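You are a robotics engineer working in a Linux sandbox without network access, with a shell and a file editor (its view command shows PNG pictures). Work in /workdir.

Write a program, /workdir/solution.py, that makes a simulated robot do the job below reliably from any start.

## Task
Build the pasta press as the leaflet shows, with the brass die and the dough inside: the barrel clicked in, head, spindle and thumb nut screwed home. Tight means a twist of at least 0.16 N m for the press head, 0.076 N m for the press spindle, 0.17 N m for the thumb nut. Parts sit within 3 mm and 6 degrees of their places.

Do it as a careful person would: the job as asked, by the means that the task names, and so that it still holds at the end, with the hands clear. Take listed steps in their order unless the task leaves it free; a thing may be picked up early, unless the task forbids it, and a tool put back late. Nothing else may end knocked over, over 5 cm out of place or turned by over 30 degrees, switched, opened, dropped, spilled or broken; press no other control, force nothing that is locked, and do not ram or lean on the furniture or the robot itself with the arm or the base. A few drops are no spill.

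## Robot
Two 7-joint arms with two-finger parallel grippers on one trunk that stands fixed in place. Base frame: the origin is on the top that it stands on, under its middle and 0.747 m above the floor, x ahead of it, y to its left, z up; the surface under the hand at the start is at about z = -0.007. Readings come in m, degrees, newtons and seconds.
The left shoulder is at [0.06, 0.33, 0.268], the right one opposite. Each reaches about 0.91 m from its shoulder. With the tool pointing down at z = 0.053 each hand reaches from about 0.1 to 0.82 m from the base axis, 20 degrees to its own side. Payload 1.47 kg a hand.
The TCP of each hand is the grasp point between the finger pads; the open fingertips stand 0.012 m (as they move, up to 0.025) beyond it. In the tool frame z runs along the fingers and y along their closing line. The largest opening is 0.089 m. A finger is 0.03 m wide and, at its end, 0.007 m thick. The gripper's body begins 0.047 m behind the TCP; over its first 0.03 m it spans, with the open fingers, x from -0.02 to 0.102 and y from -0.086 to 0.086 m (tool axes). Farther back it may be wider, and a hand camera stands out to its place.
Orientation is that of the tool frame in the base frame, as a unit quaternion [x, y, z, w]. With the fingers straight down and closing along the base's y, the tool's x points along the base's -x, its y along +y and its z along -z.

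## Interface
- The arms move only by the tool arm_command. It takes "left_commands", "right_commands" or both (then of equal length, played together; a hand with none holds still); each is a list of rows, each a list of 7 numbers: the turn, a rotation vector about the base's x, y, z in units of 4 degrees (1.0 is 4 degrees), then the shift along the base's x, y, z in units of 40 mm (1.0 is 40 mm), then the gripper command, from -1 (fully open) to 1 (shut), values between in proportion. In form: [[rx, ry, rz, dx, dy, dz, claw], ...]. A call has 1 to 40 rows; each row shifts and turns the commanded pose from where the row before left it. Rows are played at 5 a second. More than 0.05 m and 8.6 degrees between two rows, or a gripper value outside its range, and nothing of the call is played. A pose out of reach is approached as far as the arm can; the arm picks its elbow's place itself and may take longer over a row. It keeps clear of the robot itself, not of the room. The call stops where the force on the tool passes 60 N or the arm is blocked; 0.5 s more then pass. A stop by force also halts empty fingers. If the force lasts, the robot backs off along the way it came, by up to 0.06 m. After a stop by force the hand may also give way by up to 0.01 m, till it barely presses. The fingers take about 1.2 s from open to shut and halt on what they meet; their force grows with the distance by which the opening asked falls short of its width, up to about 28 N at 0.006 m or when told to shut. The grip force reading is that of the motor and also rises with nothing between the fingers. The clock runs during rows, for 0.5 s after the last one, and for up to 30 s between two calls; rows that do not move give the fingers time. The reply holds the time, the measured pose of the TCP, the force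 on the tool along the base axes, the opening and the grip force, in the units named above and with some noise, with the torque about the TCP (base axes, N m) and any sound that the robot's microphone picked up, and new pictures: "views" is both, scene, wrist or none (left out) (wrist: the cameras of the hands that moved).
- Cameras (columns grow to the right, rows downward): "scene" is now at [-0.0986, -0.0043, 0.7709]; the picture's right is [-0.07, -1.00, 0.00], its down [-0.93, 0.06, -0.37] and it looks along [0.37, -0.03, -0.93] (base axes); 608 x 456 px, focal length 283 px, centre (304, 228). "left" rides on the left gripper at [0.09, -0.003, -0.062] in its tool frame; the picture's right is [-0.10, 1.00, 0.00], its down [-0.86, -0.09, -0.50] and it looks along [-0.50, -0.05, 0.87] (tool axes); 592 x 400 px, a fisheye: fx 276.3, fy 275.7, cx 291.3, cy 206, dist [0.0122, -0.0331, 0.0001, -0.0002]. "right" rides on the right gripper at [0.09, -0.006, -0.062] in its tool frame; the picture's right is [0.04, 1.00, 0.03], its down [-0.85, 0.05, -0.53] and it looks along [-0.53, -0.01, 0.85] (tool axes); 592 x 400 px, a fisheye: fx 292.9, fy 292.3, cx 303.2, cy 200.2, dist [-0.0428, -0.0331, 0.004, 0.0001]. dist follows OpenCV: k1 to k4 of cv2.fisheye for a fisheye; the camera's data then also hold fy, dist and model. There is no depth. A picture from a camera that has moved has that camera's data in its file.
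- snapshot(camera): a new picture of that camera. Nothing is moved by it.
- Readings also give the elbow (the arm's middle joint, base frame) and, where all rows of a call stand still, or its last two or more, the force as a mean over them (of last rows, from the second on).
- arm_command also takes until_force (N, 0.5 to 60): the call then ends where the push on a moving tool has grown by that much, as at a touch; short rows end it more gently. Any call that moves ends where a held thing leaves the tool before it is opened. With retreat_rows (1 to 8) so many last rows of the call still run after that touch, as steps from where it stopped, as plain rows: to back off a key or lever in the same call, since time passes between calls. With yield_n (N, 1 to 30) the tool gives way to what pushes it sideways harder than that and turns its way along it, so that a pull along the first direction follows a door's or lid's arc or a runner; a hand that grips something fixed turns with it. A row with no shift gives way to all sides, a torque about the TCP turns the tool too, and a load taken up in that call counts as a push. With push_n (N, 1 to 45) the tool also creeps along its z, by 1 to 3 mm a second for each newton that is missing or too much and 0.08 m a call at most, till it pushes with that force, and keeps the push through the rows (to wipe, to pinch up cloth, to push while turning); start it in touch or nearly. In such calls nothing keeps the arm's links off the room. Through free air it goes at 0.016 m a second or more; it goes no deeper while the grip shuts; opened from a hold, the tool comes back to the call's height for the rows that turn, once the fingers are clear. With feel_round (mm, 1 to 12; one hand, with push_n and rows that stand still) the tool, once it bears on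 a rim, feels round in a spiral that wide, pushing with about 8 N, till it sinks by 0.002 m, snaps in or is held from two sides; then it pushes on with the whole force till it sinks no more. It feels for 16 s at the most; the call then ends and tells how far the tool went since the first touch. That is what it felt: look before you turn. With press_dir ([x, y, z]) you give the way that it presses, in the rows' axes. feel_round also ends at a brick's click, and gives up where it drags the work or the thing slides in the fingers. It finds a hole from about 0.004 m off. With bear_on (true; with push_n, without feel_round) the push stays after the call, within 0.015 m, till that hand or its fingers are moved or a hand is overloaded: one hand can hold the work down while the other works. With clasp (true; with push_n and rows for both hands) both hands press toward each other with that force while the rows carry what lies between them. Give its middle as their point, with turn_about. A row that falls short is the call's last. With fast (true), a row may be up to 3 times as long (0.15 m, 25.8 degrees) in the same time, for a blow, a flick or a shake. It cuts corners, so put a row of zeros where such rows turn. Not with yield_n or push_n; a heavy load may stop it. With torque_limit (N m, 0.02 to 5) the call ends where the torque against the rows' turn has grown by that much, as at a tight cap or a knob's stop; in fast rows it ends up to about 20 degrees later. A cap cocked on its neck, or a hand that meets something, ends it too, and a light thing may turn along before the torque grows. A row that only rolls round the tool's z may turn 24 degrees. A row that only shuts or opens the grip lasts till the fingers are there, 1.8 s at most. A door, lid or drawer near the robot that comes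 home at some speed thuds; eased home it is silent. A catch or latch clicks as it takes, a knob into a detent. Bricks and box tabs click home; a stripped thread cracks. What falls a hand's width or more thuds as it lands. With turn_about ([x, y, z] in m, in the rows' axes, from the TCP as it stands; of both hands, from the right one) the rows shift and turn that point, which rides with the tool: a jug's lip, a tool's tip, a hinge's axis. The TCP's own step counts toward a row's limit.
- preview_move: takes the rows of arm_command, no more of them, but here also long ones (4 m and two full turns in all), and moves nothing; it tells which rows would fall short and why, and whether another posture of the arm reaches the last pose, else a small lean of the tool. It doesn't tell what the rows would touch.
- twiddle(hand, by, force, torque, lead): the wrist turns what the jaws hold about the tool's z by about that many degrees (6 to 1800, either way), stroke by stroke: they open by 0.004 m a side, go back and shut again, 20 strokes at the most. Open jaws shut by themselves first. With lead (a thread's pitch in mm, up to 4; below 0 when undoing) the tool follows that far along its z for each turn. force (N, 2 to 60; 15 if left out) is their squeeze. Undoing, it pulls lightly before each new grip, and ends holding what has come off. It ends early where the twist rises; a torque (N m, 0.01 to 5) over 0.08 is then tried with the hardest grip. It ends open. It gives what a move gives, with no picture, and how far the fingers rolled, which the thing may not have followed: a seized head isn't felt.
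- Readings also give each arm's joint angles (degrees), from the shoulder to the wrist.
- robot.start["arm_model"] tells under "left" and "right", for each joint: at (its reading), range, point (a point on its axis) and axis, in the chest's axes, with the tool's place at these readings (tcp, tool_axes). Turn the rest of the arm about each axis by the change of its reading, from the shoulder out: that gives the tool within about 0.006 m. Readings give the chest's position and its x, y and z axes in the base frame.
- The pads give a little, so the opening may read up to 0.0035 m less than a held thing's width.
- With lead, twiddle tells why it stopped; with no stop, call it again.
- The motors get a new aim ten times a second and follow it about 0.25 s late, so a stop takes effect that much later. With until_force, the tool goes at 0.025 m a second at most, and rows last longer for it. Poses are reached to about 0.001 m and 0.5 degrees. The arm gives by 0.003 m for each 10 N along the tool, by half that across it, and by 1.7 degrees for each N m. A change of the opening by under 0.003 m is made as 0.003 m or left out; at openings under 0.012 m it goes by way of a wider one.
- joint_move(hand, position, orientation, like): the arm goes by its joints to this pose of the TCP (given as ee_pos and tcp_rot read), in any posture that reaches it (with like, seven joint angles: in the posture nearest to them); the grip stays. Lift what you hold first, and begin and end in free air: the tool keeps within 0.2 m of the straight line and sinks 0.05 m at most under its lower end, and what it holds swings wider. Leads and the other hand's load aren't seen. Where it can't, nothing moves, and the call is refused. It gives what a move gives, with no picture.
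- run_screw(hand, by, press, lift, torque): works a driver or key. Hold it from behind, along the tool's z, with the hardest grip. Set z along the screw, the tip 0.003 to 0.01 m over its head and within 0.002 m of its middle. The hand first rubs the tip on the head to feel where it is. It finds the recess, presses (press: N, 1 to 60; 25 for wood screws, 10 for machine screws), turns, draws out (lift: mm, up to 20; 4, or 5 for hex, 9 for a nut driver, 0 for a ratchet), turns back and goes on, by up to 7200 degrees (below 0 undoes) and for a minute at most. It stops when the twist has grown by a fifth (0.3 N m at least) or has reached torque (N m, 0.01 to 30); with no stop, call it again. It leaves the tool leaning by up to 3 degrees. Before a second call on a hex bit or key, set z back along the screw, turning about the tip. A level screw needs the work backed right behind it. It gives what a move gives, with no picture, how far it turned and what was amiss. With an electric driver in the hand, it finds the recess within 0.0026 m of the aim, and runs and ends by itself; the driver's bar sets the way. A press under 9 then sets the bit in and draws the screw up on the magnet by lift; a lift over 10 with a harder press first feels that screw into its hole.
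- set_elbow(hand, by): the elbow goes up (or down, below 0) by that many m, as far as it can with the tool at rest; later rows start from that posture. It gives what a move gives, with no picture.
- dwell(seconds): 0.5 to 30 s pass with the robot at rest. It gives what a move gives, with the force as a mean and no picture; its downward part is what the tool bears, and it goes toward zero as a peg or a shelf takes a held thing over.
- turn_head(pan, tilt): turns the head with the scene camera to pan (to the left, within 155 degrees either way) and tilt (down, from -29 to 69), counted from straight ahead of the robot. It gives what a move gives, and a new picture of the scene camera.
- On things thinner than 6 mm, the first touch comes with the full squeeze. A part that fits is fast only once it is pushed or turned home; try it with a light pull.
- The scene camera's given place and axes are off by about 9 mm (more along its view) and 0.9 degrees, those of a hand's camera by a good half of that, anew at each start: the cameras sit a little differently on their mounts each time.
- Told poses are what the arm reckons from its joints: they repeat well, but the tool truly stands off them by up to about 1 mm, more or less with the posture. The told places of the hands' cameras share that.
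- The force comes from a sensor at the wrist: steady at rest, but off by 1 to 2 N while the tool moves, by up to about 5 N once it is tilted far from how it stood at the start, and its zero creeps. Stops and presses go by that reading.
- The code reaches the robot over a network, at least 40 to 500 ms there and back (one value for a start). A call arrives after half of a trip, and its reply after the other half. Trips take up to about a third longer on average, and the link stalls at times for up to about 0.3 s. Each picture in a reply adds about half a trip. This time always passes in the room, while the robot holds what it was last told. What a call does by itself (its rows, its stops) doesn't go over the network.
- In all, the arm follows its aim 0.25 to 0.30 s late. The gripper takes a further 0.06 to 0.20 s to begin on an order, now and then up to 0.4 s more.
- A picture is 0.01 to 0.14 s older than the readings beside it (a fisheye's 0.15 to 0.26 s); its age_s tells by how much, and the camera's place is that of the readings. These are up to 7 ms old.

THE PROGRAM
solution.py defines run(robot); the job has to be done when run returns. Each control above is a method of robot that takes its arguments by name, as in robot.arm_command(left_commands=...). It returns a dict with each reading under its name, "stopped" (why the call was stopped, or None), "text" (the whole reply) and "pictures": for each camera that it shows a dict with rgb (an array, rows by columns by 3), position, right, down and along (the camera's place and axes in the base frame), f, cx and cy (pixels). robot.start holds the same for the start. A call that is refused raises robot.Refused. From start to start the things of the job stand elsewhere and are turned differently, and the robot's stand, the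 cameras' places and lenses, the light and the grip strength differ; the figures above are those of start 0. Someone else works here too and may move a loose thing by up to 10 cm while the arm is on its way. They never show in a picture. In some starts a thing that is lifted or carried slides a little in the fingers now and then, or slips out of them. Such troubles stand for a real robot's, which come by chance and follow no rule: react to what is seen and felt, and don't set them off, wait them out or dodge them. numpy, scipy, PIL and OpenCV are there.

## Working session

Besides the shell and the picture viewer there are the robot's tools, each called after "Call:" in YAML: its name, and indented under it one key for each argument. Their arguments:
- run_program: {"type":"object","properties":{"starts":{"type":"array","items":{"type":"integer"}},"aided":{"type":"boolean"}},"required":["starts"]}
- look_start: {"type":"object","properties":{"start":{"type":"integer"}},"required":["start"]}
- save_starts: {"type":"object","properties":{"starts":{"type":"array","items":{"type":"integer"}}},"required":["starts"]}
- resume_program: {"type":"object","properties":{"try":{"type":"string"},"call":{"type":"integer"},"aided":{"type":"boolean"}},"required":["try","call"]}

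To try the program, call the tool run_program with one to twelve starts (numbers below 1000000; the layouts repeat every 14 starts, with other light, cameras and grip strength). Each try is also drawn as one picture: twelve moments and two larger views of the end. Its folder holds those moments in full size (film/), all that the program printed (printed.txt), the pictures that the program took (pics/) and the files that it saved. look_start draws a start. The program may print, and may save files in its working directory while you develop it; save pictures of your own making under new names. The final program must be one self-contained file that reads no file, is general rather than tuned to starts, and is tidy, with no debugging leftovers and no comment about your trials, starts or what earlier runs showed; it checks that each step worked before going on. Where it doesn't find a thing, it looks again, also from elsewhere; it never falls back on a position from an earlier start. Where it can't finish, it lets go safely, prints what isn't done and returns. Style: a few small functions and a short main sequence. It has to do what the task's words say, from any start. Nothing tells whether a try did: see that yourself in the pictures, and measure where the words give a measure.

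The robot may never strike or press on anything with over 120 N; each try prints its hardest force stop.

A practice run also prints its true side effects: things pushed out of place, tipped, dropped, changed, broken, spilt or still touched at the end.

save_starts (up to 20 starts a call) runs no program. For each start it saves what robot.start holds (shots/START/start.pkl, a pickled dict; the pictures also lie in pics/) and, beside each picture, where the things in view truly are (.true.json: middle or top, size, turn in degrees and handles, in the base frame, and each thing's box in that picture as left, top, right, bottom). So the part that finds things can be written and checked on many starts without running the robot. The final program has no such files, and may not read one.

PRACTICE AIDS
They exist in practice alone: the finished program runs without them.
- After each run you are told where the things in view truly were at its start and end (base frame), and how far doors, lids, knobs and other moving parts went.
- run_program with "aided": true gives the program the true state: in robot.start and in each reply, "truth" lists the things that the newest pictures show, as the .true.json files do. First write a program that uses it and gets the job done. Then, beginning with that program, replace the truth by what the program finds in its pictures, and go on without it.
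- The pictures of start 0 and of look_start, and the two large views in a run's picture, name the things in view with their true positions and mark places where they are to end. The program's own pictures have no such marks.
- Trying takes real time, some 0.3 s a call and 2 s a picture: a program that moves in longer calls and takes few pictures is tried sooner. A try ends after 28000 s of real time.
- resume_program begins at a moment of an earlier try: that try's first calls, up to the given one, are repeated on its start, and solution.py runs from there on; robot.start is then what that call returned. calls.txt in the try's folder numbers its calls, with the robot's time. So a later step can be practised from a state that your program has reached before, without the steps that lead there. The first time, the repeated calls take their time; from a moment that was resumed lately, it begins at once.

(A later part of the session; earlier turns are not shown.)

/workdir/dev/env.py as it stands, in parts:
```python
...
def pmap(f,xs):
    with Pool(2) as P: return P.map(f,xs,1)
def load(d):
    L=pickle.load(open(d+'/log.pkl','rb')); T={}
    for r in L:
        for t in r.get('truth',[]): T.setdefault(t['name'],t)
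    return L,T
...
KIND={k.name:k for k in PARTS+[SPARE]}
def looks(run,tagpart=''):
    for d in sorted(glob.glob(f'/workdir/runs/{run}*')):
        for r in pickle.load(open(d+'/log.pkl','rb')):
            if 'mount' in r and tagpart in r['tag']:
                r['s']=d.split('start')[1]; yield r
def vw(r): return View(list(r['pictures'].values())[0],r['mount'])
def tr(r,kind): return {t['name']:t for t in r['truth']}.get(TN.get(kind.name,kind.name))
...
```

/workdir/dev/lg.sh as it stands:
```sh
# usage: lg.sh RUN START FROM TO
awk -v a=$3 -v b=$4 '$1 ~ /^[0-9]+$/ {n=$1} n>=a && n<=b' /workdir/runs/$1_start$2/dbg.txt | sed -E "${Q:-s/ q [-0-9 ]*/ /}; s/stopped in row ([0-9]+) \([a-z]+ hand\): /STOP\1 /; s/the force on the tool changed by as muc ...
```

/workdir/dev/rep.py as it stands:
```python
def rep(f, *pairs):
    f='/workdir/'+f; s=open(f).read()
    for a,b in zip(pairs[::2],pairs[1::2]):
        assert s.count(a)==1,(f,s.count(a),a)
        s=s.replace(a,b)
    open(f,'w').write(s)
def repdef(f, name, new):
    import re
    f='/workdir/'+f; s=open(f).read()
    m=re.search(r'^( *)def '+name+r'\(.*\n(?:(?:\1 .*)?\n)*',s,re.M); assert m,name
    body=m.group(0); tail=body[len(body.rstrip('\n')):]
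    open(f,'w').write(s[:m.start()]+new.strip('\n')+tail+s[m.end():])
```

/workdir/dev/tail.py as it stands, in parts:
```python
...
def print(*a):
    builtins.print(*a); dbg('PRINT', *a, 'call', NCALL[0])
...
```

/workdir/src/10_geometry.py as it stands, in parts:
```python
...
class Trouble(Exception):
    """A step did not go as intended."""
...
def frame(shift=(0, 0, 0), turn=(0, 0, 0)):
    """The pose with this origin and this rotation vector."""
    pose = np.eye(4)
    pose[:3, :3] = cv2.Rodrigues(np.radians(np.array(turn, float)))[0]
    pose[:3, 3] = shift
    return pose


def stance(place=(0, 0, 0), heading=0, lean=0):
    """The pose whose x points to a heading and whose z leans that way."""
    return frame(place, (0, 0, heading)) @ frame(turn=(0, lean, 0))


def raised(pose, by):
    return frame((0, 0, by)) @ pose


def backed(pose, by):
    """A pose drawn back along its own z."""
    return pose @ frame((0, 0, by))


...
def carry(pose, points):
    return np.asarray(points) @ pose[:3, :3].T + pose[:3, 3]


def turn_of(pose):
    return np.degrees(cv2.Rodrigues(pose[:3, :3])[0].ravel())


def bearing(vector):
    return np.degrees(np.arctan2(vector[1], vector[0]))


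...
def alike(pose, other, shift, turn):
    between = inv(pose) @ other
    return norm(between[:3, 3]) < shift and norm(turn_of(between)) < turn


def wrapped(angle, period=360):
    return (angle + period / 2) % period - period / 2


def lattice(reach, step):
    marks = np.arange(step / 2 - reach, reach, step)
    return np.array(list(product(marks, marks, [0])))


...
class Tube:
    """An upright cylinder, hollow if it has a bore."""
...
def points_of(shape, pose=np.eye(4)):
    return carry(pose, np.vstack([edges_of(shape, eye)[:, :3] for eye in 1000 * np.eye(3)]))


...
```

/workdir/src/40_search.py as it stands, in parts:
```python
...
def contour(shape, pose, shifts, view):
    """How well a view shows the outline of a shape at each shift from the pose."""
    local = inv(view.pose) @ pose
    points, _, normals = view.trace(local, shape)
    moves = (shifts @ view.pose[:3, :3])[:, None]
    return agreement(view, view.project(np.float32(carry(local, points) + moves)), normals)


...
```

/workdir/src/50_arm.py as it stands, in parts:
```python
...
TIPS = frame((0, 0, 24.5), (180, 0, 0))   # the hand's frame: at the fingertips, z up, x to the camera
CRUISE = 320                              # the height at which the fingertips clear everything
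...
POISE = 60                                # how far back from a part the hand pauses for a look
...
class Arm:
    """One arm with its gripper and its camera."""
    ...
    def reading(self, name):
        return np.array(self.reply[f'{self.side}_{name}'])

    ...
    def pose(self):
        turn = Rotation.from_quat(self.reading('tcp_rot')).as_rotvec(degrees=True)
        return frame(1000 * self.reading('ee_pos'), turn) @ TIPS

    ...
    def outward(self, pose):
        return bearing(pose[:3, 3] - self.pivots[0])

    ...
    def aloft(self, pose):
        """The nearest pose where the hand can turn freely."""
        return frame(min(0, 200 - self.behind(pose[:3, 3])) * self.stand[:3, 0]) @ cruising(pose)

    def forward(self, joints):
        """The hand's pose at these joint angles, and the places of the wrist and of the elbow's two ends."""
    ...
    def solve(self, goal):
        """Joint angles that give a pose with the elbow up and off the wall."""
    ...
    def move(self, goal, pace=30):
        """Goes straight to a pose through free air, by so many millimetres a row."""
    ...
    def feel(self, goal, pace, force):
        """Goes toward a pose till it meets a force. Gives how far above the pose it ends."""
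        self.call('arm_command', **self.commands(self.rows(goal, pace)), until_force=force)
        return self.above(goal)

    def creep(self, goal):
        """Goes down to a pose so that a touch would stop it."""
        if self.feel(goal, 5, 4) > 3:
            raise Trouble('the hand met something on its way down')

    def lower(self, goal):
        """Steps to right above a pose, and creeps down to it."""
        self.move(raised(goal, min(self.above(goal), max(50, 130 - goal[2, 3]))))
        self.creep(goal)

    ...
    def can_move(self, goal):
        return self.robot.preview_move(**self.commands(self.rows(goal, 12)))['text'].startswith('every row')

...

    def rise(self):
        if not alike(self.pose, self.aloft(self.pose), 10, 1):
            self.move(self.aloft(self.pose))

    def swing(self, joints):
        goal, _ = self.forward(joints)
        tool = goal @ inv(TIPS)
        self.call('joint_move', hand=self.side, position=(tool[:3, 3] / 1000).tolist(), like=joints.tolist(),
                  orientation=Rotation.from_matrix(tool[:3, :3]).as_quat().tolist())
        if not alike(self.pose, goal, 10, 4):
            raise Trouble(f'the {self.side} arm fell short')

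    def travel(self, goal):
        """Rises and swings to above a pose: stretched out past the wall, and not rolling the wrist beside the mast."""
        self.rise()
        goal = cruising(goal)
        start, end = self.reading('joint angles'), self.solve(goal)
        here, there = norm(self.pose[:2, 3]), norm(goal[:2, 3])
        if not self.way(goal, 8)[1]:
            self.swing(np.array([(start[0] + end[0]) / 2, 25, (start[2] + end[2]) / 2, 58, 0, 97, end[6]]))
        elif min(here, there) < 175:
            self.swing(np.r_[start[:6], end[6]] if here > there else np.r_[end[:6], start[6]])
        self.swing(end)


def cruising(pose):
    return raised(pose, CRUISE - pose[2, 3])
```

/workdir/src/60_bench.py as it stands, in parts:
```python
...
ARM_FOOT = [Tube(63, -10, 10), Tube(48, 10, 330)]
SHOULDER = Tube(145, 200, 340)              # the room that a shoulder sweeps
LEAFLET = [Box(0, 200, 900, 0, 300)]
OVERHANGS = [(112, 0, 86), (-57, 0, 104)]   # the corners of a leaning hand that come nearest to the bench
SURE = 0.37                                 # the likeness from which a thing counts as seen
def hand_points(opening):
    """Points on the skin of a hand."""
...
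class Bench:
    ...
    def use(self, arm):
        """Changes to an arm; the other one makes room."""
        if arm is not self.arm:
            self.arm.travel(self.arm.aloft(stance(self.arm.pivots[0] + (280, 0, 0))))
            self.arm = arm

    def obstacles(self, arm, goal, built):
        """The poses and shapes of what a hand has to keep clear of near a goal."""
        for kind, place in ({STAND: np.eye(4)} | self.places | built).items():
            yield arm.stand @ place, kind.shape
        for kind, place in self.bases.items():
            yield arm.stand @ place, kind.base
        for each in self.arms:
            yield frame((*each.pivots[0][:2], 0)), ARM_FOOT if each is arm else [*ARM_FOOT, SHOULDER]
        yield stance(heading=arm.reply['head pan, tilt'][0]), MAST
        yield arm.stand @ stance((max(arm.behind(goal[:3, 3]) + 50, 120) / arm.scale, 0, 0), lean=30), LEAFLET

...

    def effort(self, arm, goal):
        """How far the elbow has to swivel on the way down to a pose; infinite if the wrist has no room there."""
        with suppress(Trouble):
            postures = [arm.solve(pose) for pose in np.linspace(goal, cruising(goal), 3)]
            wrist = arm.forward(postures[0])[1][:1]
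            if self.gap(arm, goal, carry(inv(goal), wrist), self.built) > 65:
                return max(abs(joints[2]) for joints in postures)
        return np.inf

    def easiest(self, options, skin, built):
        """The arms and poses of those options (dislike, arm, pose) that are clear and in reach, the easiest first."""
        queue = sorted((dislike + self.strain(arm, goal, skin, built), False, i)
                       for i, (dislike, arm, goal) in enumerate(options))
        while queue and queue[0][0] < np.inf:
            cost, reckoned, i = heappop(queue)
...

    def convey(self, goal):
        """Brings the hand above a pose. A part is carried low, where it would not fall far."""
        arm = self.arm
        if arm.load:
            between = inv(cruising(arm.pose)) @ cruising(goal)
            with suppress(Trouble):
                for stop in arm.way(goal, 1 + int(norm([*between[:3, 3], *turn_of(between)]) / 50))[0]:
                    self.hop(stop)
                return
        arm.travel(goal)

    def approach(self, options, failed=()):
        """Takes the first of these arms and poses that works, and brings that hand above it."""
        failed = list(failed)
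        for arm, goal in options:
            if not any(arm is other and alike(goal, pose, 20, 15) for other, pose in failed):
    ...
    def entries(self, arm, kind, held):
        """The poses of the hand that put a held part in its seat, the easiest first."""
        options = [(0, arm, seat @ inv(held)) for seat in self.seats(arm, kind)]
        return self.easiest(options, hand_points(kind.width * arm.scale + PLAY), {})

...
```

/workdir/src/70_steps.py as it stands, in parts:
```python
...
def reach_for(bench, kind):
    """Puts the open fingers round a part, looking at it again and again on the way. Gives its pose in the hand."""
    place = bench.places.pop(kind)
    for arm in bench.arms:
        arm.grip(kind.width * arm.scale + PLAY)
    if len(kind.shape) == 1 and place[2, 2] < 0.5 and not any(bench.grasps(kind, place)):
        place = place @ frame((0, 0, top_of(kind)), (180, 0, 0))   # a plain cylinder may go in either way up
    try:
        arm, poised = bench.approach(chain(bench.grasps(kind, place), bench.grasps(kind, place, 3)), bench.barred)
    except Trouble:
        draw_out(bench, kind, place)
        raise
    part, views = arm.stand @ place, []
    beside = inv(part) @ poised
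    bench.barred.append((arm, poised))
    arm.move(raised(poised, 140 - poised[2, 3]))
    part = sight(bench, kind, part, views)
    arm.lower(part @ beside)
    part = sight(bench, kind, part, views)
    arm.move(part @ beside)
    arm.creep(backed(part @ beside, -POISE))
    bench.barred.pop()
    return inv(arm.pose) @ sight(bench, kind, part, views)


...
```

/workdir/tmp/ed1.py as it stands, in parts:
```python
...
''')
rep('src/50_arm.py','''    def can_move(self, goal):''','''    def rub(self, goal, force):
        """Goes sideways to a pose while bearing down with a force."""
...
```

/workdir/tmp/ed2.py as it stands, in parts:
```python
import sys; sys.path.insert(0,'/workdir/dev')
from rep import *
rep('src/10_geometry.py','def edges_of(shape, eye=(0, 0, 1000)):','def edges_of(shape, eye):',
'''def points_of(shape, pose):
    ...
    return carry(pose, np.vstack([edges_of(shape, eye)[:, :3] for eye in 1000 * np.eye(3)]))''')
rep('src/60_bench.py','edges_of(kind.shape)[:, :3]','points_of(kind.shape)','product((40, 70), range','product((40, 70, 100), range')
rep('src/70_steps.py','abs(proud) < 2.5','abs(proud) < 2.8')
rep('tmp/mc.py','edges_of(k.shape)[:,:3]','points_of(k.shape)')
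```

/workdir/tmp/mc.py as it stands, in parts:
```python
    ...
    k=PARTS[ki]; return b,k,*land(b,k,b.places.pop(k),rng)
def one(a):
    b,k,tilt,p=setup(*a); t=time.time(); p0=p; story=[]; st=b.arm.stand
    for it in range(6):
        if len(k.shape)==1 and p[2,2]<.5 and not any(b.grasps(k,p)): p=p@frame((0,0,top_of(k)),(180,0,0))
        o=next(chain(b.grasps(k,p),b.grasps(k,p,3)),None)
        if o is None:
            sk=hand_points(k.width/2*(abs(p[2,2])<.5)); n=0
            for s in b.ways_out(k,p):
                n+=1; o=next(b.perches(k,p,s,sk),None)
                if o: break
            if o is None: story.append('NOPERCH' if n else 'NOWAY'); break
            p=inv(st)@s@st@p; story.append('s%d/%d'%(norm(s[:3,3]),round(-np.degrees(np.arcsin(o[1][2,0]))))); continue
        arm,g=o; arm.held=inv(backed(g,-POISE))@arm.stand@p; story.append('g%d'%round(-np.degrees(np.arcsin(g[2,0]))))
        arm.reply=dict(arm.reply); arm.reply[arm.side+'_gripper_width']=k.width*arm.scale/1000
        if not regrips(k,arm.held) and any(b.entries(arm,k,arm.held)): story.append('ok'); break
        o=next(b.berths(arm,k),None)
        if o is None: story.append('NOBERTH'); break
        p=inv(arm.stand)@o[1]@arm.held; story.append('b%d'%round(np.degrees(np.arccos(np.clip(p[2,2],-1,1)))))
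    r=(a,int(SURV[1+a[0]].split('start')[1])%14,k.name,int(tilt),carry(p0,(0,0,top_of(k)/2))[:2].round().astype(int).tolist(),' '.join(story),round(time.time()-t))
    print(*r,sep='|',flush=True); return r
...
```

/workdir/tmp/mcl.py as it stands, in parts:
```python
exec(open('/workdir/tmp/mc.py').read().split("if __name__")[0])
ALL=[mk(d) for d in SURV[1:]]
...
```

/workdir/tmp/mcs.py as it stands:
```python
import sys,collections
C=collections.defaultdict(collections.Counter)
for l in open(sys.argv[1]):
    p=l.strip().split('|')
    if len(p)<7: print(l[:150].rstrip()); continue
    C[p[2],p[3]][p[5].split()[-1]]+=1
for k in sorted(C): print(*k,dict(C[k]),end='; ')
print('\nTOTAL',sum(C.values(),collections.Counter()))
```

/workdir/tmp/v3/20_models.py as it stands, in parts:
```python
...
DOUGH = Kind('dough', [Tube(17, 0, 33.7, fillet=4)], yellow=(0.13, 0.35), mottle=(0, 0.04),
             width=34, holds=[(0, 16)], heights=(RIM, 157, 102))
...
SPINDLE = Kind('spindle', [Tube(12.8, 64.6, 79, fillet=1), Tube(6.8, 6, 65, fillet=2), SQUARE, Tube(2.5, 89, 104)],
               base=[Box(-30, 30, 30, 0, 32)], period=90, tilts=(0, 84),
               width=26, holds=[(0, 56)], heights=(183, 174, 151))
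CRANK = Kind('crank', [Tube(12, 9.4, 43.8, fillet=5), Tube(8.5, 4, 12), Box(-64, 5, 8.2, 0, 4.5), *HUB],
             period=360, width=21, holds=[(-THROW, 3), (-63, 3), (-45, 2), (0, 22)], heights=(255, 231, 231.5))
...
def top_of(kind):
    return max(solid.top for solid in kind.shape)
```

```bash
cd /workdir && W=230 sh dev/lg.sh 044 203 160 200 | grep -v hop/swing; echo; grep -n -E "force on the tool pass|passed|overload| [6-9][0-9] N" runs/044_start202/dbg.txt | cut -c1-330 | head
```

```text
162 lower/move r t394 (246.0 125.8 129.8 h0.3 t-53.7) F -0.45 0.36 -4.5 w45.2 25.7 
163 creep/feel r t398 (245.9 126.2 61.6 h0.2 t-54.0) F 0.0 0.2 -4.0 w45.2 26.1 STOP16 force
PRINT topple failed barrel the hand met something on its way down
164 hop/move r t410 (245.5 125.9 122.1 h0.2 t-54.0) F -0.61 -0.27 -4.14 w45.2 25.8 
166 hop/move r t413 (272.8 43.9 166.7 h6.7 t-49.8) F -0.51 -0.16 -4.07 w45.2 25.7 
174 lower/move r t424 (78.7 -161.7 129.2 h-0.1 t32.3) F -0.08 0.26 -4.56 w45.2 25.6 
175 creep/feel r t427 (78.8 -161.3 83.1 h0.1 t32.2) F -0.6 0.0 -4.4 w45.2 25.6 STOP12 force
   TROUBLE in free_hand the hand met something on its way down call 175 TRUE 224 68 z-3..86 yaw -79 tilt 0
STEP barrel call 175
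176 grip/rest l t429 (340.0 329.6 320.3 h0.0 t0.2) F 0.04 0.32 -0.42 w88.4 0.0 
177 rise/move r t432 (78.7 -161.9 319.9 h0.1 t32.2) F -0.63 -0.19 -3.61 w45.2 25.5 
178 travel/swing r t435 (340.7 -330.4 319.5 h0.2 t0.4) F -0.5 0.1 -3.9 w45.2 25.8 
179 travel/swing l t439 (204.8 -23.9 319.7 h142.4 t0.1) F 0.2 0.5 -0.4 w88.4 0.0 
181 tour/move l t441 (205.0 -22.6 320.5 h142.6 t0.1) F 0.28 0.44 -0.27 w88.4 0.1 
183 travel/swing l t445 (205.0 -23.5 319.6 h-157.6 t0.2) F 0.0 0.7 -0.3 w88.4 0.1 
185 tour/move l t447 (205.9 -23.4 320.5 h-157.9 t0.1) F 0.07 0.45 -0.26 w88.4 0.1 
187 travel/swing l t451 (205.2 -23.4 320.3 h-97.5 t0.3) F 0.2 0.6 -0.3 w88.4 0.2 
189 tour/move l t453 (205.4 -23.5 319.3 h-97.7 t-0.4) F 0.26 0.41 -0.39 w88.4 0.1 
191 travel/swing l t457 (205.0 -23.1 319.5 h-37.4 t0.0) F 0.4 0.2 0.0 w88.4 0.1 
193 tour/move l t459 (205.3 -23.0 320.8 h-37.6 t-0.1) F 0.21 0.58 -0.25 w88.4 0.0 
195 travel/swing l t463 (205.6 -23.1 319.4 h22.4 t0.0) F 0.1 0.4 -0.4 w88.4 0.1 
197 tour/move l t465 (204.4 -23.2 320.7 h22.4 t0.0) F 0.22 0.63 -0.26 w88.4 0.1 
198 tour/move l t467 (205.8 -23.2 319.5 h22.4 t0.0) F 0.17 0.56 -0.25 w88.4 0.0 
200 travel/swing l t471 (205.4 -23.1 319.6 h82.6 t-0.2) F 0.2 0.5 -0.3 w88.4 0.0 

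229:226 travel/rise/move r t513 (114.0 -192.5 184.0 h-9.5 t-57.3) F -4.7 1.5 -6.4 w88.8 0.6 q 145 -40 -1 166 -30 104 156  stops so far: 1, the hardest at 73 N stopped in row 8 (right hand): the force on the tool passed its limit at 73 N (the readings are from after the stop); the commanded pose is now the me
230:227 travel/rise/move r t514 (115.8 -191.2 197.6 h-20.0 t-60.6) F -4.0 3.0 -6.3 w88.4 0.2 q 144 -39 1 165 -31 106 161  stops so far: 2, the hardest at 87 N stopped in row 3 (right hand): the force on the tool passed its limit at 87 N (the readings are from after the stop); the commanded pose is now the me
231:228 travel/rise/move r t516 (119.5 -188.7 212.5 h-31.3 t-63.7) F -5.0 1.8 -7.4 w88.4 0.4 q 140 -39 7 165 -31 107 163  stops so far: 3, the hardest at 96 N stopped in row 3 (right hand): the force on the tool passed its limit at 96 N (the readings are from after the stop); the commanded pose is now the me
232:229 travel/rise/move r t517 (120.8 -184.5 228.8 h-39.4 t-65.9) F -0.2 0.2 -1.1 w87.2 1.2 q 139 -37 7 162 -32 110 165  stops so far: 4, the hardest at 96 N stopped in row 3 (right hand): the force on the tool passed its limit at 76 N (the readings are from after the stop); the commanded pose is now the me
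233:230 travel/rise/move r t518 (120.5 -184.3 227.9 h-37.6 t-65.4) F -0.4 0.0 -0.2 w88.8 0.2 q 139 -38 7 162 -32 109 165  stops so far: 5, the hardest at 96 N stopped in row 1 (right hand): the arm was blocked (arm near the robot's body); the commanded pose is now the measured one
234:231 travel/rise/move r t518 (120.5 -184.3 227.8 h-37.8 t-65.4) F -0.4 0.2 -0.2 w88.8 0.1 q 139 -38 7 162 -32 109 165  stops so far: 6, the hardest at 96 N stopped in row 1 (right hand): the arm was blocked (arm near the robot's body); the commanded pose is now the measured one
235:232 travel/rise/move r t519 (120.5 -184.3 227.8 h-37.6 t-65.4) F -0.1 0.1 -0.2 w88.8 0.1 q 139 -38 7 162 -32 109 165  stops so far: 7, the hardest at 96 N stopped in row 1 (right hand): the arm was blocked (arm near the robot's body); the commanded pose is now the measured one
236:233 travel/rise/move r t520 (120.5 -184.3 227.8 h-37.6 t-65.4) F -0.2 0.1 -0.3 w88.8 0.0 q 139 -38 7 162 -32 109 165  stops so far: 8, the hardest at 96 N stopped in row 1 (right hand): the arm was blocked (arm near the robot's body); the commanded pose is now the measured one
237:234 travel/rise/move r t521 (120.5 -184.3 227.8 h-37.8 t-65.4) F -0.2 0.3 -0.4 w88.8 0.1 q 139 -38 7 162 -32 109 165  stops so far: 9, the hardest at 96 N stopped in row 1 (right hand): the arm was blocked (arm near the robot's body); the commanded pose is now the measured one
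238:235 travel/rise/move r t522 (120.5 -184.3 227.8 h-37.8 t-65.4) F -0.3 0.2 0.0 w88.8 0.0 q 139 -38 7 162 -32 109 165  stops so far: 10, the hardest at 96 N stopped in row 1 (right hand): the arm was blocked (arm near the robot's body); the commanded pose is now the measured one
```

View /workdir/runs/044_start203/film.png

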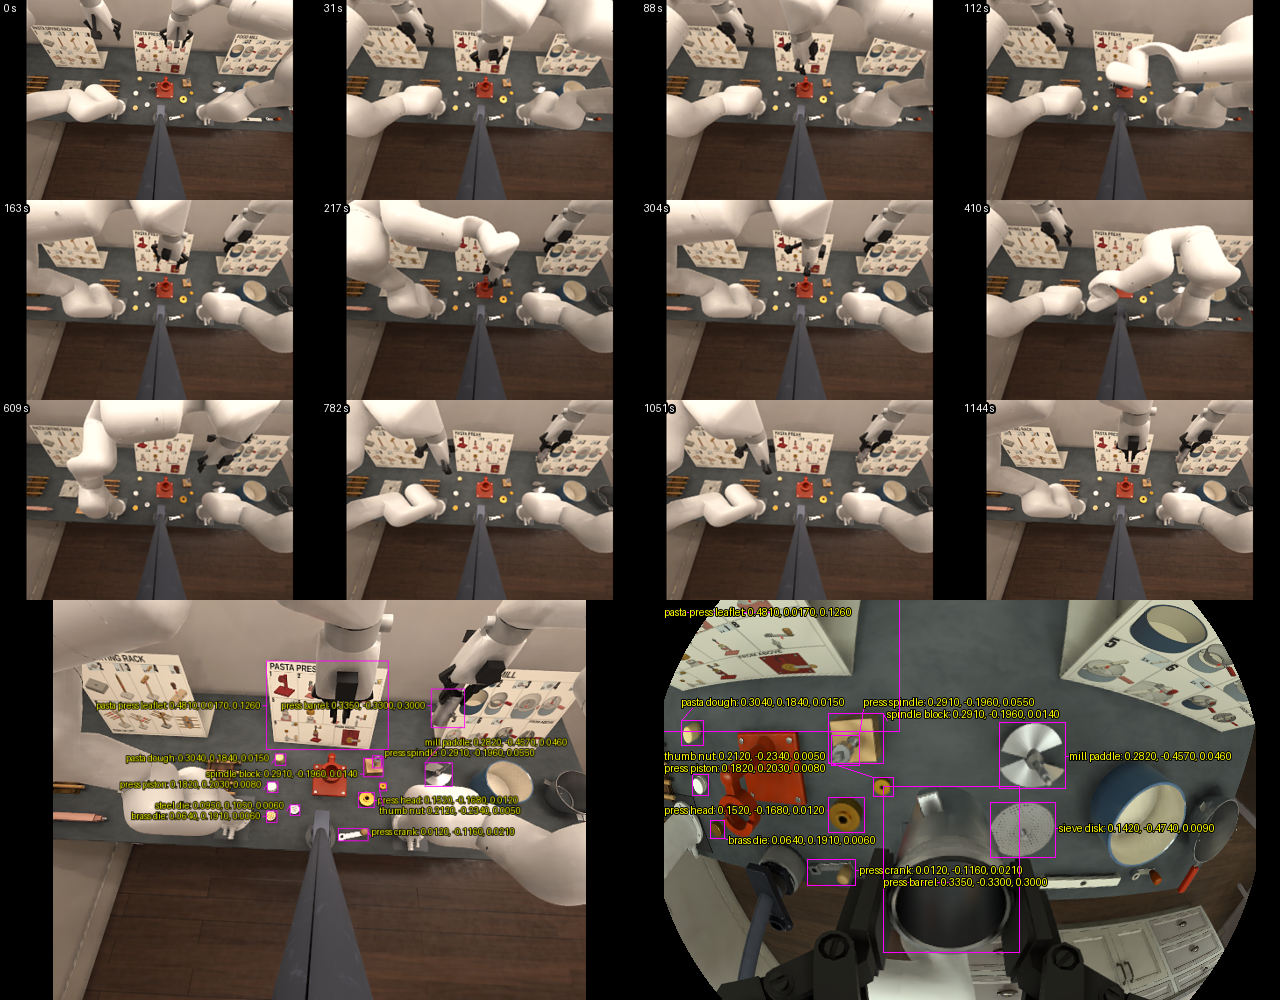

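```bash
cd /workdir
W=260 Q=s/zzz// sh dev/lg.sh 044 201 955 972 | grep -v -e held -e sight;  echo; W=260 Q=s/zzz// sh dev/lg.sh 044 206 349 353;  echo; W=260 Q=s/zzz// sh dev/lg.sh 044 111 131 142
```

```text
IDENT crank 0.68 (307.8 329.5 -9.2 h44.1 t0.0) TRUE 280 302 z-9..38 yaw 44 tilt 0
956 grip/rest l t2316 (307.4 330.5 94.5 h-119.9 t-0.1) F 0.78 -0.07 -0.17 w35.7 0.1 q -41 -49 45 166 39 59 -150 
957 rise/move l t2321 (306.6 331.0 319.8 h-119.9 t-0.1) F 0.44 0.08 0.04 w35.7 0.0 q -47 -53 26 133 20 96 -148 
958 travel/swing l t2325 (256.0 279.5 319.7 h44.3 t8.0) F 0.7 -0.2 0.3 w35.7 0.1 q -44 -58 25 134 24 109 18 
960 reach_for/move l t2328 (255.6 279.7 139.9 h44.2 t8.0) F 0.62 -0.04 -0.22 w35.7 0.0 q -39 -65 40 163 38 86 15 
962 lower/move l t2330 (256.1 278.3 130.0 h44.2 t8.0) F 0.51 0.03 -0.24 w35.7 0.1 q -38 -64 41 164 40 84 15 
963 creep/feel l t2335 (255.5 278.2 54.6 h44.2 t8.1) F 0.31 0.0 -0.02 w35.7 0.0 q -26 -46 42 172 42 59 22 
965 reach_for/move l t2337 (256.4 278.8 54.6 h44.2 t8.1) F 0.23 0.02 0.01 w35.7 0.1 q -26 -46 42 173 42 58 21 
966 creep/feel l t2341 (249.8 273.2 -5.5 h44.2 t8.1) F 0.54 0.1 0.07 w35.7 0.0 q -13 -22 34 177 39 31 27 
968 grip/rest l t2344 (249.8 273.3 -5.5 h44.2 t8.1) F 0.48 -0.07 0.24 w23.2 27.8 q -12 -22 34 177 39 31 27 
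969 fetch/move l t2347 (251.9 276.3 29.3 h44.2 t8.2) F 0.37 0.32 -1.18 w23.2 28.4 q -13 -35 31 176 35 45 28 
971 rise/move l t2349 (251.3 275.1 56.8 h43.8 t8.2) F 0.7 0.1 -1.4 w23.2 28.5 q -13 -42 29 174 32 54 30  the left forearm leant on something, up to 26 N stops so far: 1 STOP3 the arm was blocked (forearm on something outside)
972 rise/move l t2351 (246.6 274.6 58.4 h43.5 t9.0) F 0.2 -0.1 -1.5 w23.2 27.9 q -18 -44 34 173 35 58 27  the left forearm leant on something, up to 57 N stops so far: 2 STOP2 the arm was blocked (forearm on something outside)

349 hop/swing l t824 (427.5 216.2 30.9 h-50.4 t-51.1) F 0.0 0.1 -1.1 w38.4 27.2 q -19 15 10 142 63 55 -124 
350 hop/move l t826 (427.7 216.1 181.0 h-50.4 t-51.2) F -0.11 0.23 -1.15 w38.4 27.4 q -21 -8 8 141 54 72 -104 
351 rise/move l t829 (427.2 215.9 319.8 h-50.4 t-51.2) F -0.15 0.02 -0.79 w38.4 26.8 q -20 -18 5 129 50 88 -88 
352 travel/swing l t831 (490.9 291.7 333.6 h-29.5 t-37.2) F -0.1 0.3 -1.3 w38.4 27.1 q -26 -21 10 125 42 72 -64 like -17 25 -1 58 0 97 52  the left forearm leant on something, up to 65 N stops so far: 1 stopped (left hand): the arm was blocked (forearm on some
353 rise/move l t833 (491.4 292.1 320.2 h-29.6 t-37.1) F 0.08 0.31 -1.42 w38.4 27.3 q -26 -21 10 127 43 70 -65  stops so far: 1

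   sight brass die (177.5 -73.7 -9.1 h6.1 t0.0) TRUE 177 -73 z-9..7 yaw -77 tilt 0 like 0.75
132 grip/rest r t292 (178.0 -73.2 -1.6 h96.2 t-0.2) F -0.29 0.54 -0.19 w36.0 27.9 q 62 -6 3 166 1 20 -32 
133 fetch/move r t294 (177.2 -73.7 33.4 h96.2 t-0.2) F -0.23 0.37 -1.41 w36.0 28.1 q 62 -16 3 166 2 29 -32 
134 fetch/move r t295 (178.1 -73.2 32.9 h96.2 t-0.2) F -0.22 0.47 -1.47 w36.0 28.3 q 62 -15 3 166 2 29 -32 
   held brass die (178.2 -73.6 25.5 h6.1 t0.2) TRUE 178 -73 z26..42 yaw -77 tilt 0
136 hop/swing r t298 (218.5 -110.0 32.5 h78.9 t0.2) F -0.5 0.7 -1.4 w36.0 27.7 q 53 -18 0 168 0 30 -25 
137 hop/move r t300 (218.1 -109.2 62.9 h79.1 t0.2) F -0.26 0.39 -1.29 w36.0 27.7 q 53 -24 0 166 0 38 -25 
138 hop/swing r t301 (245.9 -153.9 62.1 h61.8 t0.5) F -0.1 0.6 -1.6 w36.0 28.1 q 44 -28 0 169 -1 39 -17 
139 hop/swing r t302 (261.0 -201.3 62.4 h44.4 t-0.1) F -0.1 0.3 -1.5 w36.0 28.5 q 32 -34 0 173 0 41 -11 
140 hop/swing r t303 (261.9 -248.8 62.1 h27.2 t-0.2) F -0.2 0.8 -1.4 w36.0 28.0 q 22 -41 0 176 0 44 -5 
141 rise/move r t306 (262.0 -248.9 320.8 h27.3 t0.2) F -0.31 0.4 -1.18 w36.0 27.4 q 21 -51 0 137 0 93 -5 
142 travel/swing r t308 (226.4 -333.5 322.6 h-9.4 t-0.6) F -0.1 0.7 -0.7 w0.0 16.7 q -1 -61 0 141 0 100 8 like -10 -65 0 142 0 103 13  heard: thud, thud, thud stopped (right hand): the held thing left the tool
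PRINT brass die: it slipped out of the fingers call 142
```

```bash
cd /workdir && W=150 sh dev/lg.sh 044 1002 270 319 | grep -v -e hop/ | head -40; echo; W=150 sh dev/lg.sh 044 1002 655 663
```

```text
270 rise/move l t665 (166.0 142.9 319.5 h-0.2 t-47.9) F 0.34 0.68 -2.97 w45.2 26.0 
271 travel/swing l t668 (185.2 -35.5 319.6 h-41.3 t41.5) F -0.5 0.4 -3.7 w45.2 26.1 
273 enter/move l t670 (184.5 -34.9 213.5 h-41.5 t42.1) F 0.16 0.1 -3.88 w45.2 26.0 
   held barrel (190.5 -40.4 145.2 h-96.9 t-0.1) TRUE 178 -32 z137..230 yaw -106 tilt 5
275 enter/move l t673 (184.7 -35.8 204.5 h-40.5 t42.4) F 0.13 0.5 -3.5 w45.2 26.0 
276 enter/feel l t675 (184.2 -35.7 200.1 h-40.5 t42.5) F -0.1 0.7 -3.3 w45.2 26.0 STOP5 force
277 enter/rest l t692 (184.8 -37.2 200.0 h-40.8 t42.6) F 0.01 0.41 1.38 w45.2 26.2 went [0.0004, -0.0015, -0.0001]
278 enter/feel l t694 (184.6 -37.2 200.0 h-41.0 t42.5) F -0.1 0.7 -2.7 w45.2 26.0 STOP2 force
279 enter/feel l t697 (183.9 -37.3 263.4 h-41.0 t42.5) F 0.01 0.31 -3.32 w45.2 25.5 
   held barrel (189.7 -42.0 194.9 h-96.7 t0.6) TRUE 177 -34 z187..280 yaw -106 tilt 5
283 enter/move l t702 (184.5 -35.7 213.2 h-41.2 t41.9) F -0.09 0.26 -3.97 w45.2 25.9 
   held barrel (190.6 -41.1 144.8 h-96.6 t-0.1) TRUE 178 -33 z137..230 yaw -106 tilt 5
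285 enter/move l t705 (184.8 -35.6 205.1 h-37.3 t42.1) F -0.11 0.22 -3.72 w45.2 25.9 
286 enter/feel l t707 (185.2 -35.5 199.9 h-37.3 t42.1) F 0.0 0.2 -3.2 w45.2 25.2 STOP5 force
287 enter/rest l t724 (184.9 -35.4 199.9 h-36.1 t42.3) F 0.03 0.29 1.48 w45.2 25.7 went [-0.0003, 0.0008, 0.0]
288 enter/feel l t725 (184.6 -35.1 199.9 h-36.7 t42.2) F -0.1 0.4 -2.9 w45.2 26.2 STOP2 force
289 enter/feel l t729 (184.7 -34.7 263.3 h-37.5 t42.1) F -0.26 0.32 -3.5 w45.2 26.2 
   held barrel (190.9 -39.7 194.8 h-93.0 t0.1) TRUE 178 -32 z187..280 yaw -103 tilt 5
293 enter/move l t734 (184.4 -35.1 213.4 h-41.4 t42.2) F 0.19 0.09 -4.16 w45.2 26.3 
   held barrel (190.4 -40.4 144.9 h-96.9 t0.2) TRUE 178 -32 z137..230 yaw -107 tilt 5
295 enter/move l t737 (185.3 -35.4 204.9 h-45.2 t41.9) F 0.09 0.7 -3.67 w45.2 26.3 
296 enter/feel l t739 (185.1 -35.0 200.1 h-45.2 t41.9) F 0.2 0.6 -3.1 w45.2 25.9 STOP5 force
297 enter/rest l t756 (184.1 -35.3 200.0 h-45.1 t42.0) F 0.13 0.38 1.46 w45.2 25.8 went [-0.0012, -0.0001, 0.0001]
298 enter/feel l t757 (184.1 -35.2 200.0 h-45.1 t42.0) F 0.1 0.5 -2.9 w45.2 26.2 STOP2 force
299 enter/feel l t761 (184.3 -34.7 263.7 h-45.1 t42.0) F -0.29 0.3 -3.71 w44.7 25.3 
   held barrel (190.2 -40.4 195.3 h-100.8 t0.2) TRUE 180 -31 z184..275 yaw -113 tilt 2
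303 enter/move l t766 (185.0 -35.8 213.5 h-41.1 t41.9) F -0.05 0.38 -4.08 w44.7 25.1 
   held barrel (191.6 -41.0 145.0 h-96.9 t0.4) TRUE 180 -32 z134..225 yaw -109 tilt 2
305 enter/move l t769 (183.7 -36.5 205.4 h-33.2 t41.9) F -0.18 0.48 -3.63 w44.7 24.8 
306 enter/feel l t770 (183.6 -36.6 203.9 h-33.2 t41.9) F 0.3 0.7 -3.4 w44.7 25.6 STOP3 force
307 enter/rest l t788 (184.1 -37.4 203.7 h-33.2 t42.4) F 0.01 0.44 1.45 w45.2 25.6 went [0.0006, -0.0007, -0.0001]
308 enter/feel l t789 (184.3 -37.3 203.7 h-33.2 t42.3) F 0.0 0.5 -3.0 w44.7 25.9 STOP2 force
309 enter/feel l t792 (183.9 -37.8 267.6 h-33.2 t42.0) F -0.32 0.37 -3.55 w44.7 25.5 
   held barrel (190.8 -42.3 199.1 h-88.6 t-0.1) TRUE 178 -35 z188..279 yaw -101 tilt 2
313 enter/move l t797 (184.3 -34.8 213.0 h-41.5 t41.8) F 0.08 0.22 -4.1 w44.7 25.8 
   held barrel (190.4 -40.5 144.6 h-96.8 t-0.3) TRUE 179 -31 z134..224 yaw -109 tilt 2
315 enter/move l t800 (186.0 -35.3 204.9 h-49.4 t41.9) F 0.08 0.4 -3.73 w44.7 25.2 
316 enter/feel l t802 (185.3 -35.0 203.8 h-49.4 t41.9) F -0.1 0.3 -3.3 w44.7 24.8 STOP3 force
317 enter/rest l t819 (186.5 -35.6 203.7 h-48.9 t41.9) F -0.53 0.06 1.36 w45.2 25.1 went [0.0006, -0.0004, 0.0]
318 enter/feel l t820 (186.4 -35.6 203.7 h-49.0 t42.2) F 0.4 0.3 -2.7 w45.2 25.1 STOP2 force

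655 lower/move r t1694 (57.1 -107.9 129.1 h-70.5 t-0.1) F 0.48 0.35 -0.29 w36.0 0.1 
656 creep/feel r t1698 (57.2 -108.3 57.7 h-70.5 t-0.1) F 0.41 0.24 -0.1 w36.0 0.2 
   sight crank (73.0 -152.8 -5.5 h-70.6 t0.0) TRUE 60 -117 z-6..41 yaw -70 tilt 0 like 0.53
658 reach_for/move r t1701 (57.1 -108.5 56.8 h-70.7 t-0.4) F 0.54 0.23 -0.16 w36.0 0.0 
659 creep/feel r t1705 (57.6 -108.1 -3.0 h-70.7 t-0.4) F 0.65 0.45 -0.08 w36.0 0.0 
   sight crank (73.0 -153.0 -5.4 h-70.6 t0.0) TRUE 60 -117 z-6..41 yaw -70 tilt 0 like 0.54
661 grip/rest r t1709 (57.5 -108.1 -1.6 h-70.8 t0.3) F 0.49 0.05 2.35 w0.0 22.7 STOP1 the held thing left the tool
   TROUBLE in fetch the fingers did not take it call 661 TRUE 60 -117 z-6..41 yaw -70 tilt 0
PRINT crank: the fingers did not take it call 661
662 grip/rest r t1710 (57.2 -107.9 -0.7 h-70.7 t0.5) F 0.45 0.16 1.8 w13.9 0.0 
663 let_go/move r t1712 (57.5 -108.5 43.0 h-70.7 t0.5) F 0.38 0.01 -0.08 w13.9 0.1 
```

```bash
cd /workdir && cat > tmp/ed3.py <<'EOF'
import sys; sys.path.insert(0,'/workdir/dev')
from rep import *
repdef('src/50_arm.py','creep','''
    def creep(self, goal):
        """Goes down to a pose so that a touch would stop it; after a mere jolt it goes on."""
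        gap = np.inf
        while gap > 3:
            gap, before = self.feel(goal, 5, 4), gap
            if gap > max(3, before - 3):
                raise Trouble('the hand met something on its way down')
''')
repdef('src/50_arm.py','rise','''
    def rise(self):
        """Goes aloft. A swivelled elbow is led on the first stretch; the hand straightens up if it has to."""
        if self.pose[2, 3] < 100 and abs(self.reading('joint angles')[2]) > 20:
            with suppress(Trouble):
                self.swing(self.solve(level(self.pose, 130)))
        goal = self.aloft(self.pose)
        if not alike(self.pose, goal, 10, 1):
            self.move(goal if self.can_move(goal) else stance(goal[:3, 3], bearing(goal[:, 0])))
''')
rep('src/50_arm.py','''

def cruising(pose):
    return raised(pose, CRUISE - pose[2, 3])
''','', '@ cruising(pose)','@ level(pose, CRUISE)','goal = cruising(goal)','goal = level(goal, CRUISE)')
rep('src/10_geometry.py','''def backed(pose, by):''','''def level(pose, height):
    return raised(pose, height - pose[2, 3])


def backed(pose, by):''')
rep('src/70_steps.py','raised(poised, 140 - poised[2, 3])','level(poised, 140)')
repdef('src/60_bench.py','effort','''
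    def effort(self, arm, goal):
        """How far the elbow has to swivel on the way down to a pose.

        It is infinite if the wrist has no room there, or if the hand would be folded round the shoulder.
        """
        with suppress(Trouble):
            postures = [arm.solve(pose) for pose in np.linspace(goal, level(goal, CRUISE), 3)]
            wrist = arm.forward(postures[0])[1][0]
            fold = wrapped(arm.outward(frame(wrist)) - arm.outward(goal))
            if abs(fold) < 45 and self.gap(arm, goal, carry(inv(goal), [wrist]), self.built) > 65:
                return max(abs(joints[2]) for joints in postures)
        return np.inf
''')
repdef('src/60_bench.py','hop','''
    def headroom(self, stop):
        """The least height, from the present one up, at which the hand with its part can swing to above a near pose."""
        def room(pose):
            return min(self.gap(arm, pose, skin, self.built), *carry(inv(arm.stand) @ pose, skin)[:, 2])

        arm = self.arm
        skin = np.vstack([hand_points(arm.width), points_of(arm.load.shape, arm.held)])
        for height in np.arange(arm.pose[2, 3], CRUISE + 30, 15):
            with suppress(Trouble):
                way, safe = arm.way(level(stop, height), 4)
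                if safe and all(room(level(pose, height)) > 15 for pose in way):
                    return height
        raise Trouble('there is no low way')
''')
repdef('src/60_bench.py','convey','''
    def convey(self, goal):
        """Brings the hand above a pose. A part is carried low, where it would not fall far."""
        arm = self.arm
        if arm.load:
            between = inv(level(arm.pose, 0)) @ level(goal, 0)
            with suppress(Trouble):
                for stop in arm.way(goal, 1 + int(norm([*between[:3, 3], *turn_of(between)]) / 50))[0]:
                    height = self.headroom(stop)
                    if height > arm.pose[2, 3]:
                        arm.move(level(arm.pose, height), 20)
                    arm.swing(arm.solve(level(stop, height)))
                return
        arm.travel(goal)
''')
rep('src/60_bench.py','''SHOULDER = Tube(145, 200, 340)              # the room that a shoulder sweeps
''','''SHOULDER = Tube(145, 200, 340)              # the room that a shoulder sweeps
IDLE_HAND = Tube(110, 300, 900, x=280)      # where a hand waits, from its shoulder
''','[*ARM_FOOT, SHOULDER]','[*ARM_FOOT, SHOULDER, IDLE_HAND]','self.arm.pivots[0] + (280, 0, 0)','self.arm.pivots[0] + (IDLE_HAND.x, 0, 0)')
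# kinematic stand-in for the Monte-Carlo
rep('tmp/mc.py','def one(a):','''def put(arm,q):
    T=arm.forward(q)[0]@inv(TIPS); arm.reply=dict(arm.reply); s=arm.side
    arm.reply.update({s+'_joint angles':q,s+'_ee_pos':T[:3,3]/1000,s+'_tcp_rot':Rotation.from_matrix(T[:3,:3]).as_quat()})
Arm.swing=put; Arm.move=lambda arm,g,pace=0: put(arm,arm.solve(g))
def ferry(b,arm,k,g,goal,story):
    b.arm=arm; arm.load=k; g=backed(g,-POISE); put(arm,arm.solve(raised(backed(g,30),5)))
    Arm.travel=lambda a,g: story.append('HIGH'); b.convey(goal); arm.load=None
def one(a):''',
"story.append('ok'); break","ferry(b,arm,k,g,next(b.entries(arm,k,arm.held))[1],story); story.append('ok'); break",
"        p=inv(arm.stand)@o[1]@arm.held;","        ferry(b,arm,k,g,o[1],story); p=inv(arm.stand)@o[1]@arm.held;")
EOF
python tmp/ed3.py; grep -n cruising src/*.py; cat > tmp/mcn.py <<'EOF'
exec(open('/workdir/tmp/mc.py').read().split("if __name__")[0])
land=lambda b,k,home,rng:(0,home)
if __name__=='__main__': pmap(one,eval(sys.argv[1]))
EOF
(time OMP_NUM_THREADS=1 timeout 570 python tmp/mcn.py "[(l,k,0) for l in range(14) for k in range(8)]" > tmp/mcn1.txt 2>&1) 2>&1 | grep real; python tmp/mcs.py tmp/mcn1.txt | tail -1; grep -E 'HIGH|NO| b' tmp/mcn1.txt; W=150 sh dev/lg.sh 044 1002 258 269; grep -A3 -E "^7[0-2].. ?(fetch/)?take/grip|^7[0-9]+ .*take/grip" runs/044_start1002/dbg.txt | head -2 | cut -c1-150
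```

```text
real	3m42.338s
TOTAL Counter({'ok': 112})
(0, 1, 0)|6|brass die|0|[-127, 239]|g8 HIGH ok|3
(2, 6, 0)|2|crank|0|[-128, -157]|g16 b0 g0 ok|13
(3, 6, 0)|3|crank|0|[-113, -224]|g16 HIGH ok|2
(4, 6, 0)|4|crank|0|[-103, -240]|g24 HIGH ok|2
(5, 6, 0)|7|crank|0|[-177, -122]|g16 b0 g0 ok|13
(6, 1, 0)|11|brass die|0|[-174, 222]|g24 HIGH ok|4
(6, 6, 0)|11|crank|0|[-143, -161]|g16 b0 g0 ok|13
(9, 6, 0)|0|crank|0|[-138, -199]|g16 HIGH ok|2
(10, 1, 0)|8|brass die|0|[-176, 198]|g16 HIGH ok|5
259 reach_for/move l t639 (142.9 143.0 139.5 h-0.0 t-47.9) F 0.04 0.41 -0.3 w58.3 0.1 
   sight barrel (256.9 142.1 16.4 h-90.8 t-90.2) TRUE 212 142 z-20..55 yaw -91 tilt 90 like 0.39
261 lower/move l t642 (143.2 143.5 130.0 h-0.6 t-47.6) F 0.26 0.64 0.05 w58.3 0.0 
262 creep/feel l t647 (143.3 143.4 48.6 h-0.6 t-48.2) F 0.18 0.59 0.24 w58.3 0.1 
   sight barrel (256.7 142.2 16.5 h-90.5 t-90.2) TRUE 212 142 z-20..55 yaw -91 tilt 90 like 0.51
264 reach_for/move l t650 (143.6 142.7 48.9 h-0.6 t-48.2) F 0.06 0.56 0.21 w58.3 0.0 
265 creep/feel l t654 (188.2 143.2 8.6 h-0.6 t-48.2) F 0.13 0.83 0.43 w58.3 0.1 
   sight barrel (256.6 142.1 16.9 h-90.3 t-90.2) TRUE 212 142 z-20..55 yaw -91 tilt 90 like 0.46
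267 grip/rest l t657 (188.1 143.1 8.6 h-0.2 t-47.8) F 0.15 0.74 1.0 w46.1 27.8 
268 fetch/move l t660 (165.5 143.1 33.5 h0.1 t-47.8) F 0.07 0.62 -3.21 w45.2 25.9 
   held barrel (233.9 142.5 41.7 h-90.2 t-89.9) TRUE 196 140 z-10..63 yaw -92 tilt 87
727 take/grip/rest r t1890 (30.6 -95.8 -1.9 h-68.9 t0.1) F 0.56 0.39 0.18 w22.9 27.9 q 90 -16 9 175 7 20 161 
728 install/fetch/move r t1892 (30.7 -95.8 33.4 h-68.9 t0.3) F 0.52 0.21 -0.95 w22.9 28.0 q 92 -27 7 175 6 32 162 
```

```bash
cd /workdir && cat > tmp/t70.py <<'EOF'
exec(open('/workdir/dev/env.py').read())
def err(r,k,held):
    t=tr(r,k)
    if not t: return None
    P=points_of(k.shape,r['hand']@held); c=carry(r['hand']@held,(-37*(k is CRANK),0,top_of(k)/2))
    return norm([*(c[:2]-1e3*np.array(t['centre'][:2])),c[2]-1e3*np.mean(t['foot_top_z'])+3*(k is SPINDLE)])
def one(r):
    k=KIND[r['kind']]; view=vw(r); side=list(r['pictures'])[0]; S=norm(r['stand'][:,0]); out=[]
    hand=r['hand']@np.diag([1,1e3*r[side+'_gripper_width']/(k.width*S) if k is DOUGH else 1,1,1]); H=r['held']
    shifts=lattice(18.5,1)[:,[0,2,1]]; F=[]
    for pitch in range(-30,31,3):
        held=stance((0,0,10),lean=pitch)@raised(H,-10); F.append((pitch,held,contour(k.shape,hand@held,shifts@hand[:3,:3].T,view)))
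    base=contour(k.shape,hand@H,lattice(1.05,.1)[:,[0,2,1]]@hand[:3,:3].T,view).max()
    for R_,pen in((10.5,.012),(18.5,.012),(18.5,.008)):
        best=max(((s-.004*abs(p)-pen*norm(shifts,axis=1)-9*(abs(shifts).max(1)>R_)),h) for p,h,s in F[:0]) if 0 else None
        c=[(s-.004*abs(p)-pen*norm(shifts,axis=1)-9*(abs(shifts).max(1)>R_),h) for p,h,s in F]; s,h=max(c,key=lambda e:e[0].max())
        out.append((s.max()-base,err(r,k,frame(shifts[s.argmax()])@h)))
    return r['s'],r['n'],k.name,base,err(r,k,H),out
if __name__=='__main__':
    R_=[r for run in('042','044') for r in looks(run) if 'held' in r and r['held'] is not None]
    res=pmap(one,R_); print(len(res)); pickle.dump(res,open('/workdir/tmp/t70.pkl','wb'))
    for s,n,k,base,e,out in res:
        if (e or 0)>5 or max(o[0] for o in out)>.05: print(s,n,k,'base %.2f e%s'%(base,e and round(e)),*['| %.2f e%s'%(a,b and round(b)) for a,b in out])
EOF
OMP_NUM_THREADS=1 timeout 570 python tmp/t70.py
```

```text
367
1004 201 dough base 0.61 e1 | 0.05 e2 | 0.05 e2 | 0.05 e2
1005 292 barrel base 0.47 e2 | 0.08 e1 | 0.08 e1 | 0.08 e1
1005 418 piston base 0.12 e5 | 0.45 e1 | 0.45 e1 | 0.47 e1
1006 174 barrel base 0.42 e2 | 0.04 e2 | 0.04 e2 | 0.05 e2
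1006 178 barrel base 0.44 e2 | 0.04 e1 | 0.04 e1 | 0.06 e1
1006 237 brass die base 0.62 e1 | 0.05 e1 | 0.05 e1 | 0.06 e1
1010 243 dough base 0.52 e1 | 0.05 e1 | 0.05 e1 | 0.06 e1
1012 307 dough base 0.31 e1 | 0.05 e1 | 0.05 e1 | 0.06 e1
111 359 barrel base 0.34 e3 | 0.15 e1 | 0.15 e1 | 0.16 e1
111 404 brass die base 0.22 e4 | 0.41 e1 | 0.41 e1 | 0.43 e1
111 588 head base 0.32 e3 | 0.20 e1 | 0.20 e1 | 0.21 e1
1002 269 barrel base 0.15 e17 | 0.01 e10 | 0.01 e10 | 0.03 e10
1002 274 barrel base 0.11 e16 | 0.03 e23 | 0.03 e23 | 0.07 e2
1002 280 barrel base 0.09 e16 | 0.02 e20 | 0.02 e20 | 0.06 e3
1002 284 barrel base 0.13 e16 | 0.04 e22 | 0.04 e22 | 0.04 e22
1002 290 barrel base 0.14 e16 | 0.02 e19 | 0.02 e19 | 0.04 e19
1002 294 barrel base 0.12 e16 | 0.02 e17 | 0.02 e17 | 0.07 e2
1002 300 barrel base 0.11 e17 | 0.03 e13 | 0.06 e1 | 0.12 e1
1002 304 barrel base 0.13 e18 | 0.03 e8 | 0.05 e2 | 0.11 e1
1002 310 barrel base 0.12 e18 | 0.04 e12 | 0.05 e2 | 0.11 e2
1002 314 barrel base 0.16 e18 | -0.00 e17 | 0.03 e2 | 0.09 e2
1002 602 spindle base 0.41 e2 | 0.06 e2 | 0.06 e2 | 0.08 e2
200 589 head base 0.41 e6 | 0.17 e1 | 0.17 e1 | 0.20 e1
201 646 head base 0.09 e8 | 0.60 e1 | 0.60 e1 | 0.64 e1
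202 357 dough base 0.44 e2 | 0.12 e2 | 0.12 e2 | 0.12 e7
205 395 brass die base 0.54 e2 | 0.05 e2 | 0.05 e2 | 0.05 e2
205 429 dough base 0.41 e0 | 0.02 e1 | 0.02 e1 | 0.06 e7
205 437 dough base 0.39 e4 | 0.12 e1 | 0.12 e1 | 0.14 e1
206 242 dough base 0.56 e0 | 0.05 e0 | 0.05 e0 | 0.06 e0
207 404 dough base 0.58 e2 | 0.05 e1 | 0.05 e1 | 0.06 e1
208 105 barrel base 0.27 e5 | 0.22 e1 | 0.22 e1 | 0.25 e2
208 540 spindle base 0.55 e3 | 0.06 e0 | 0.06 e0 | 0.07 e0
208 549 spindle base 0.40 e3 | 0.14 e1 | 0.14 e1 | 0.15 e1
```

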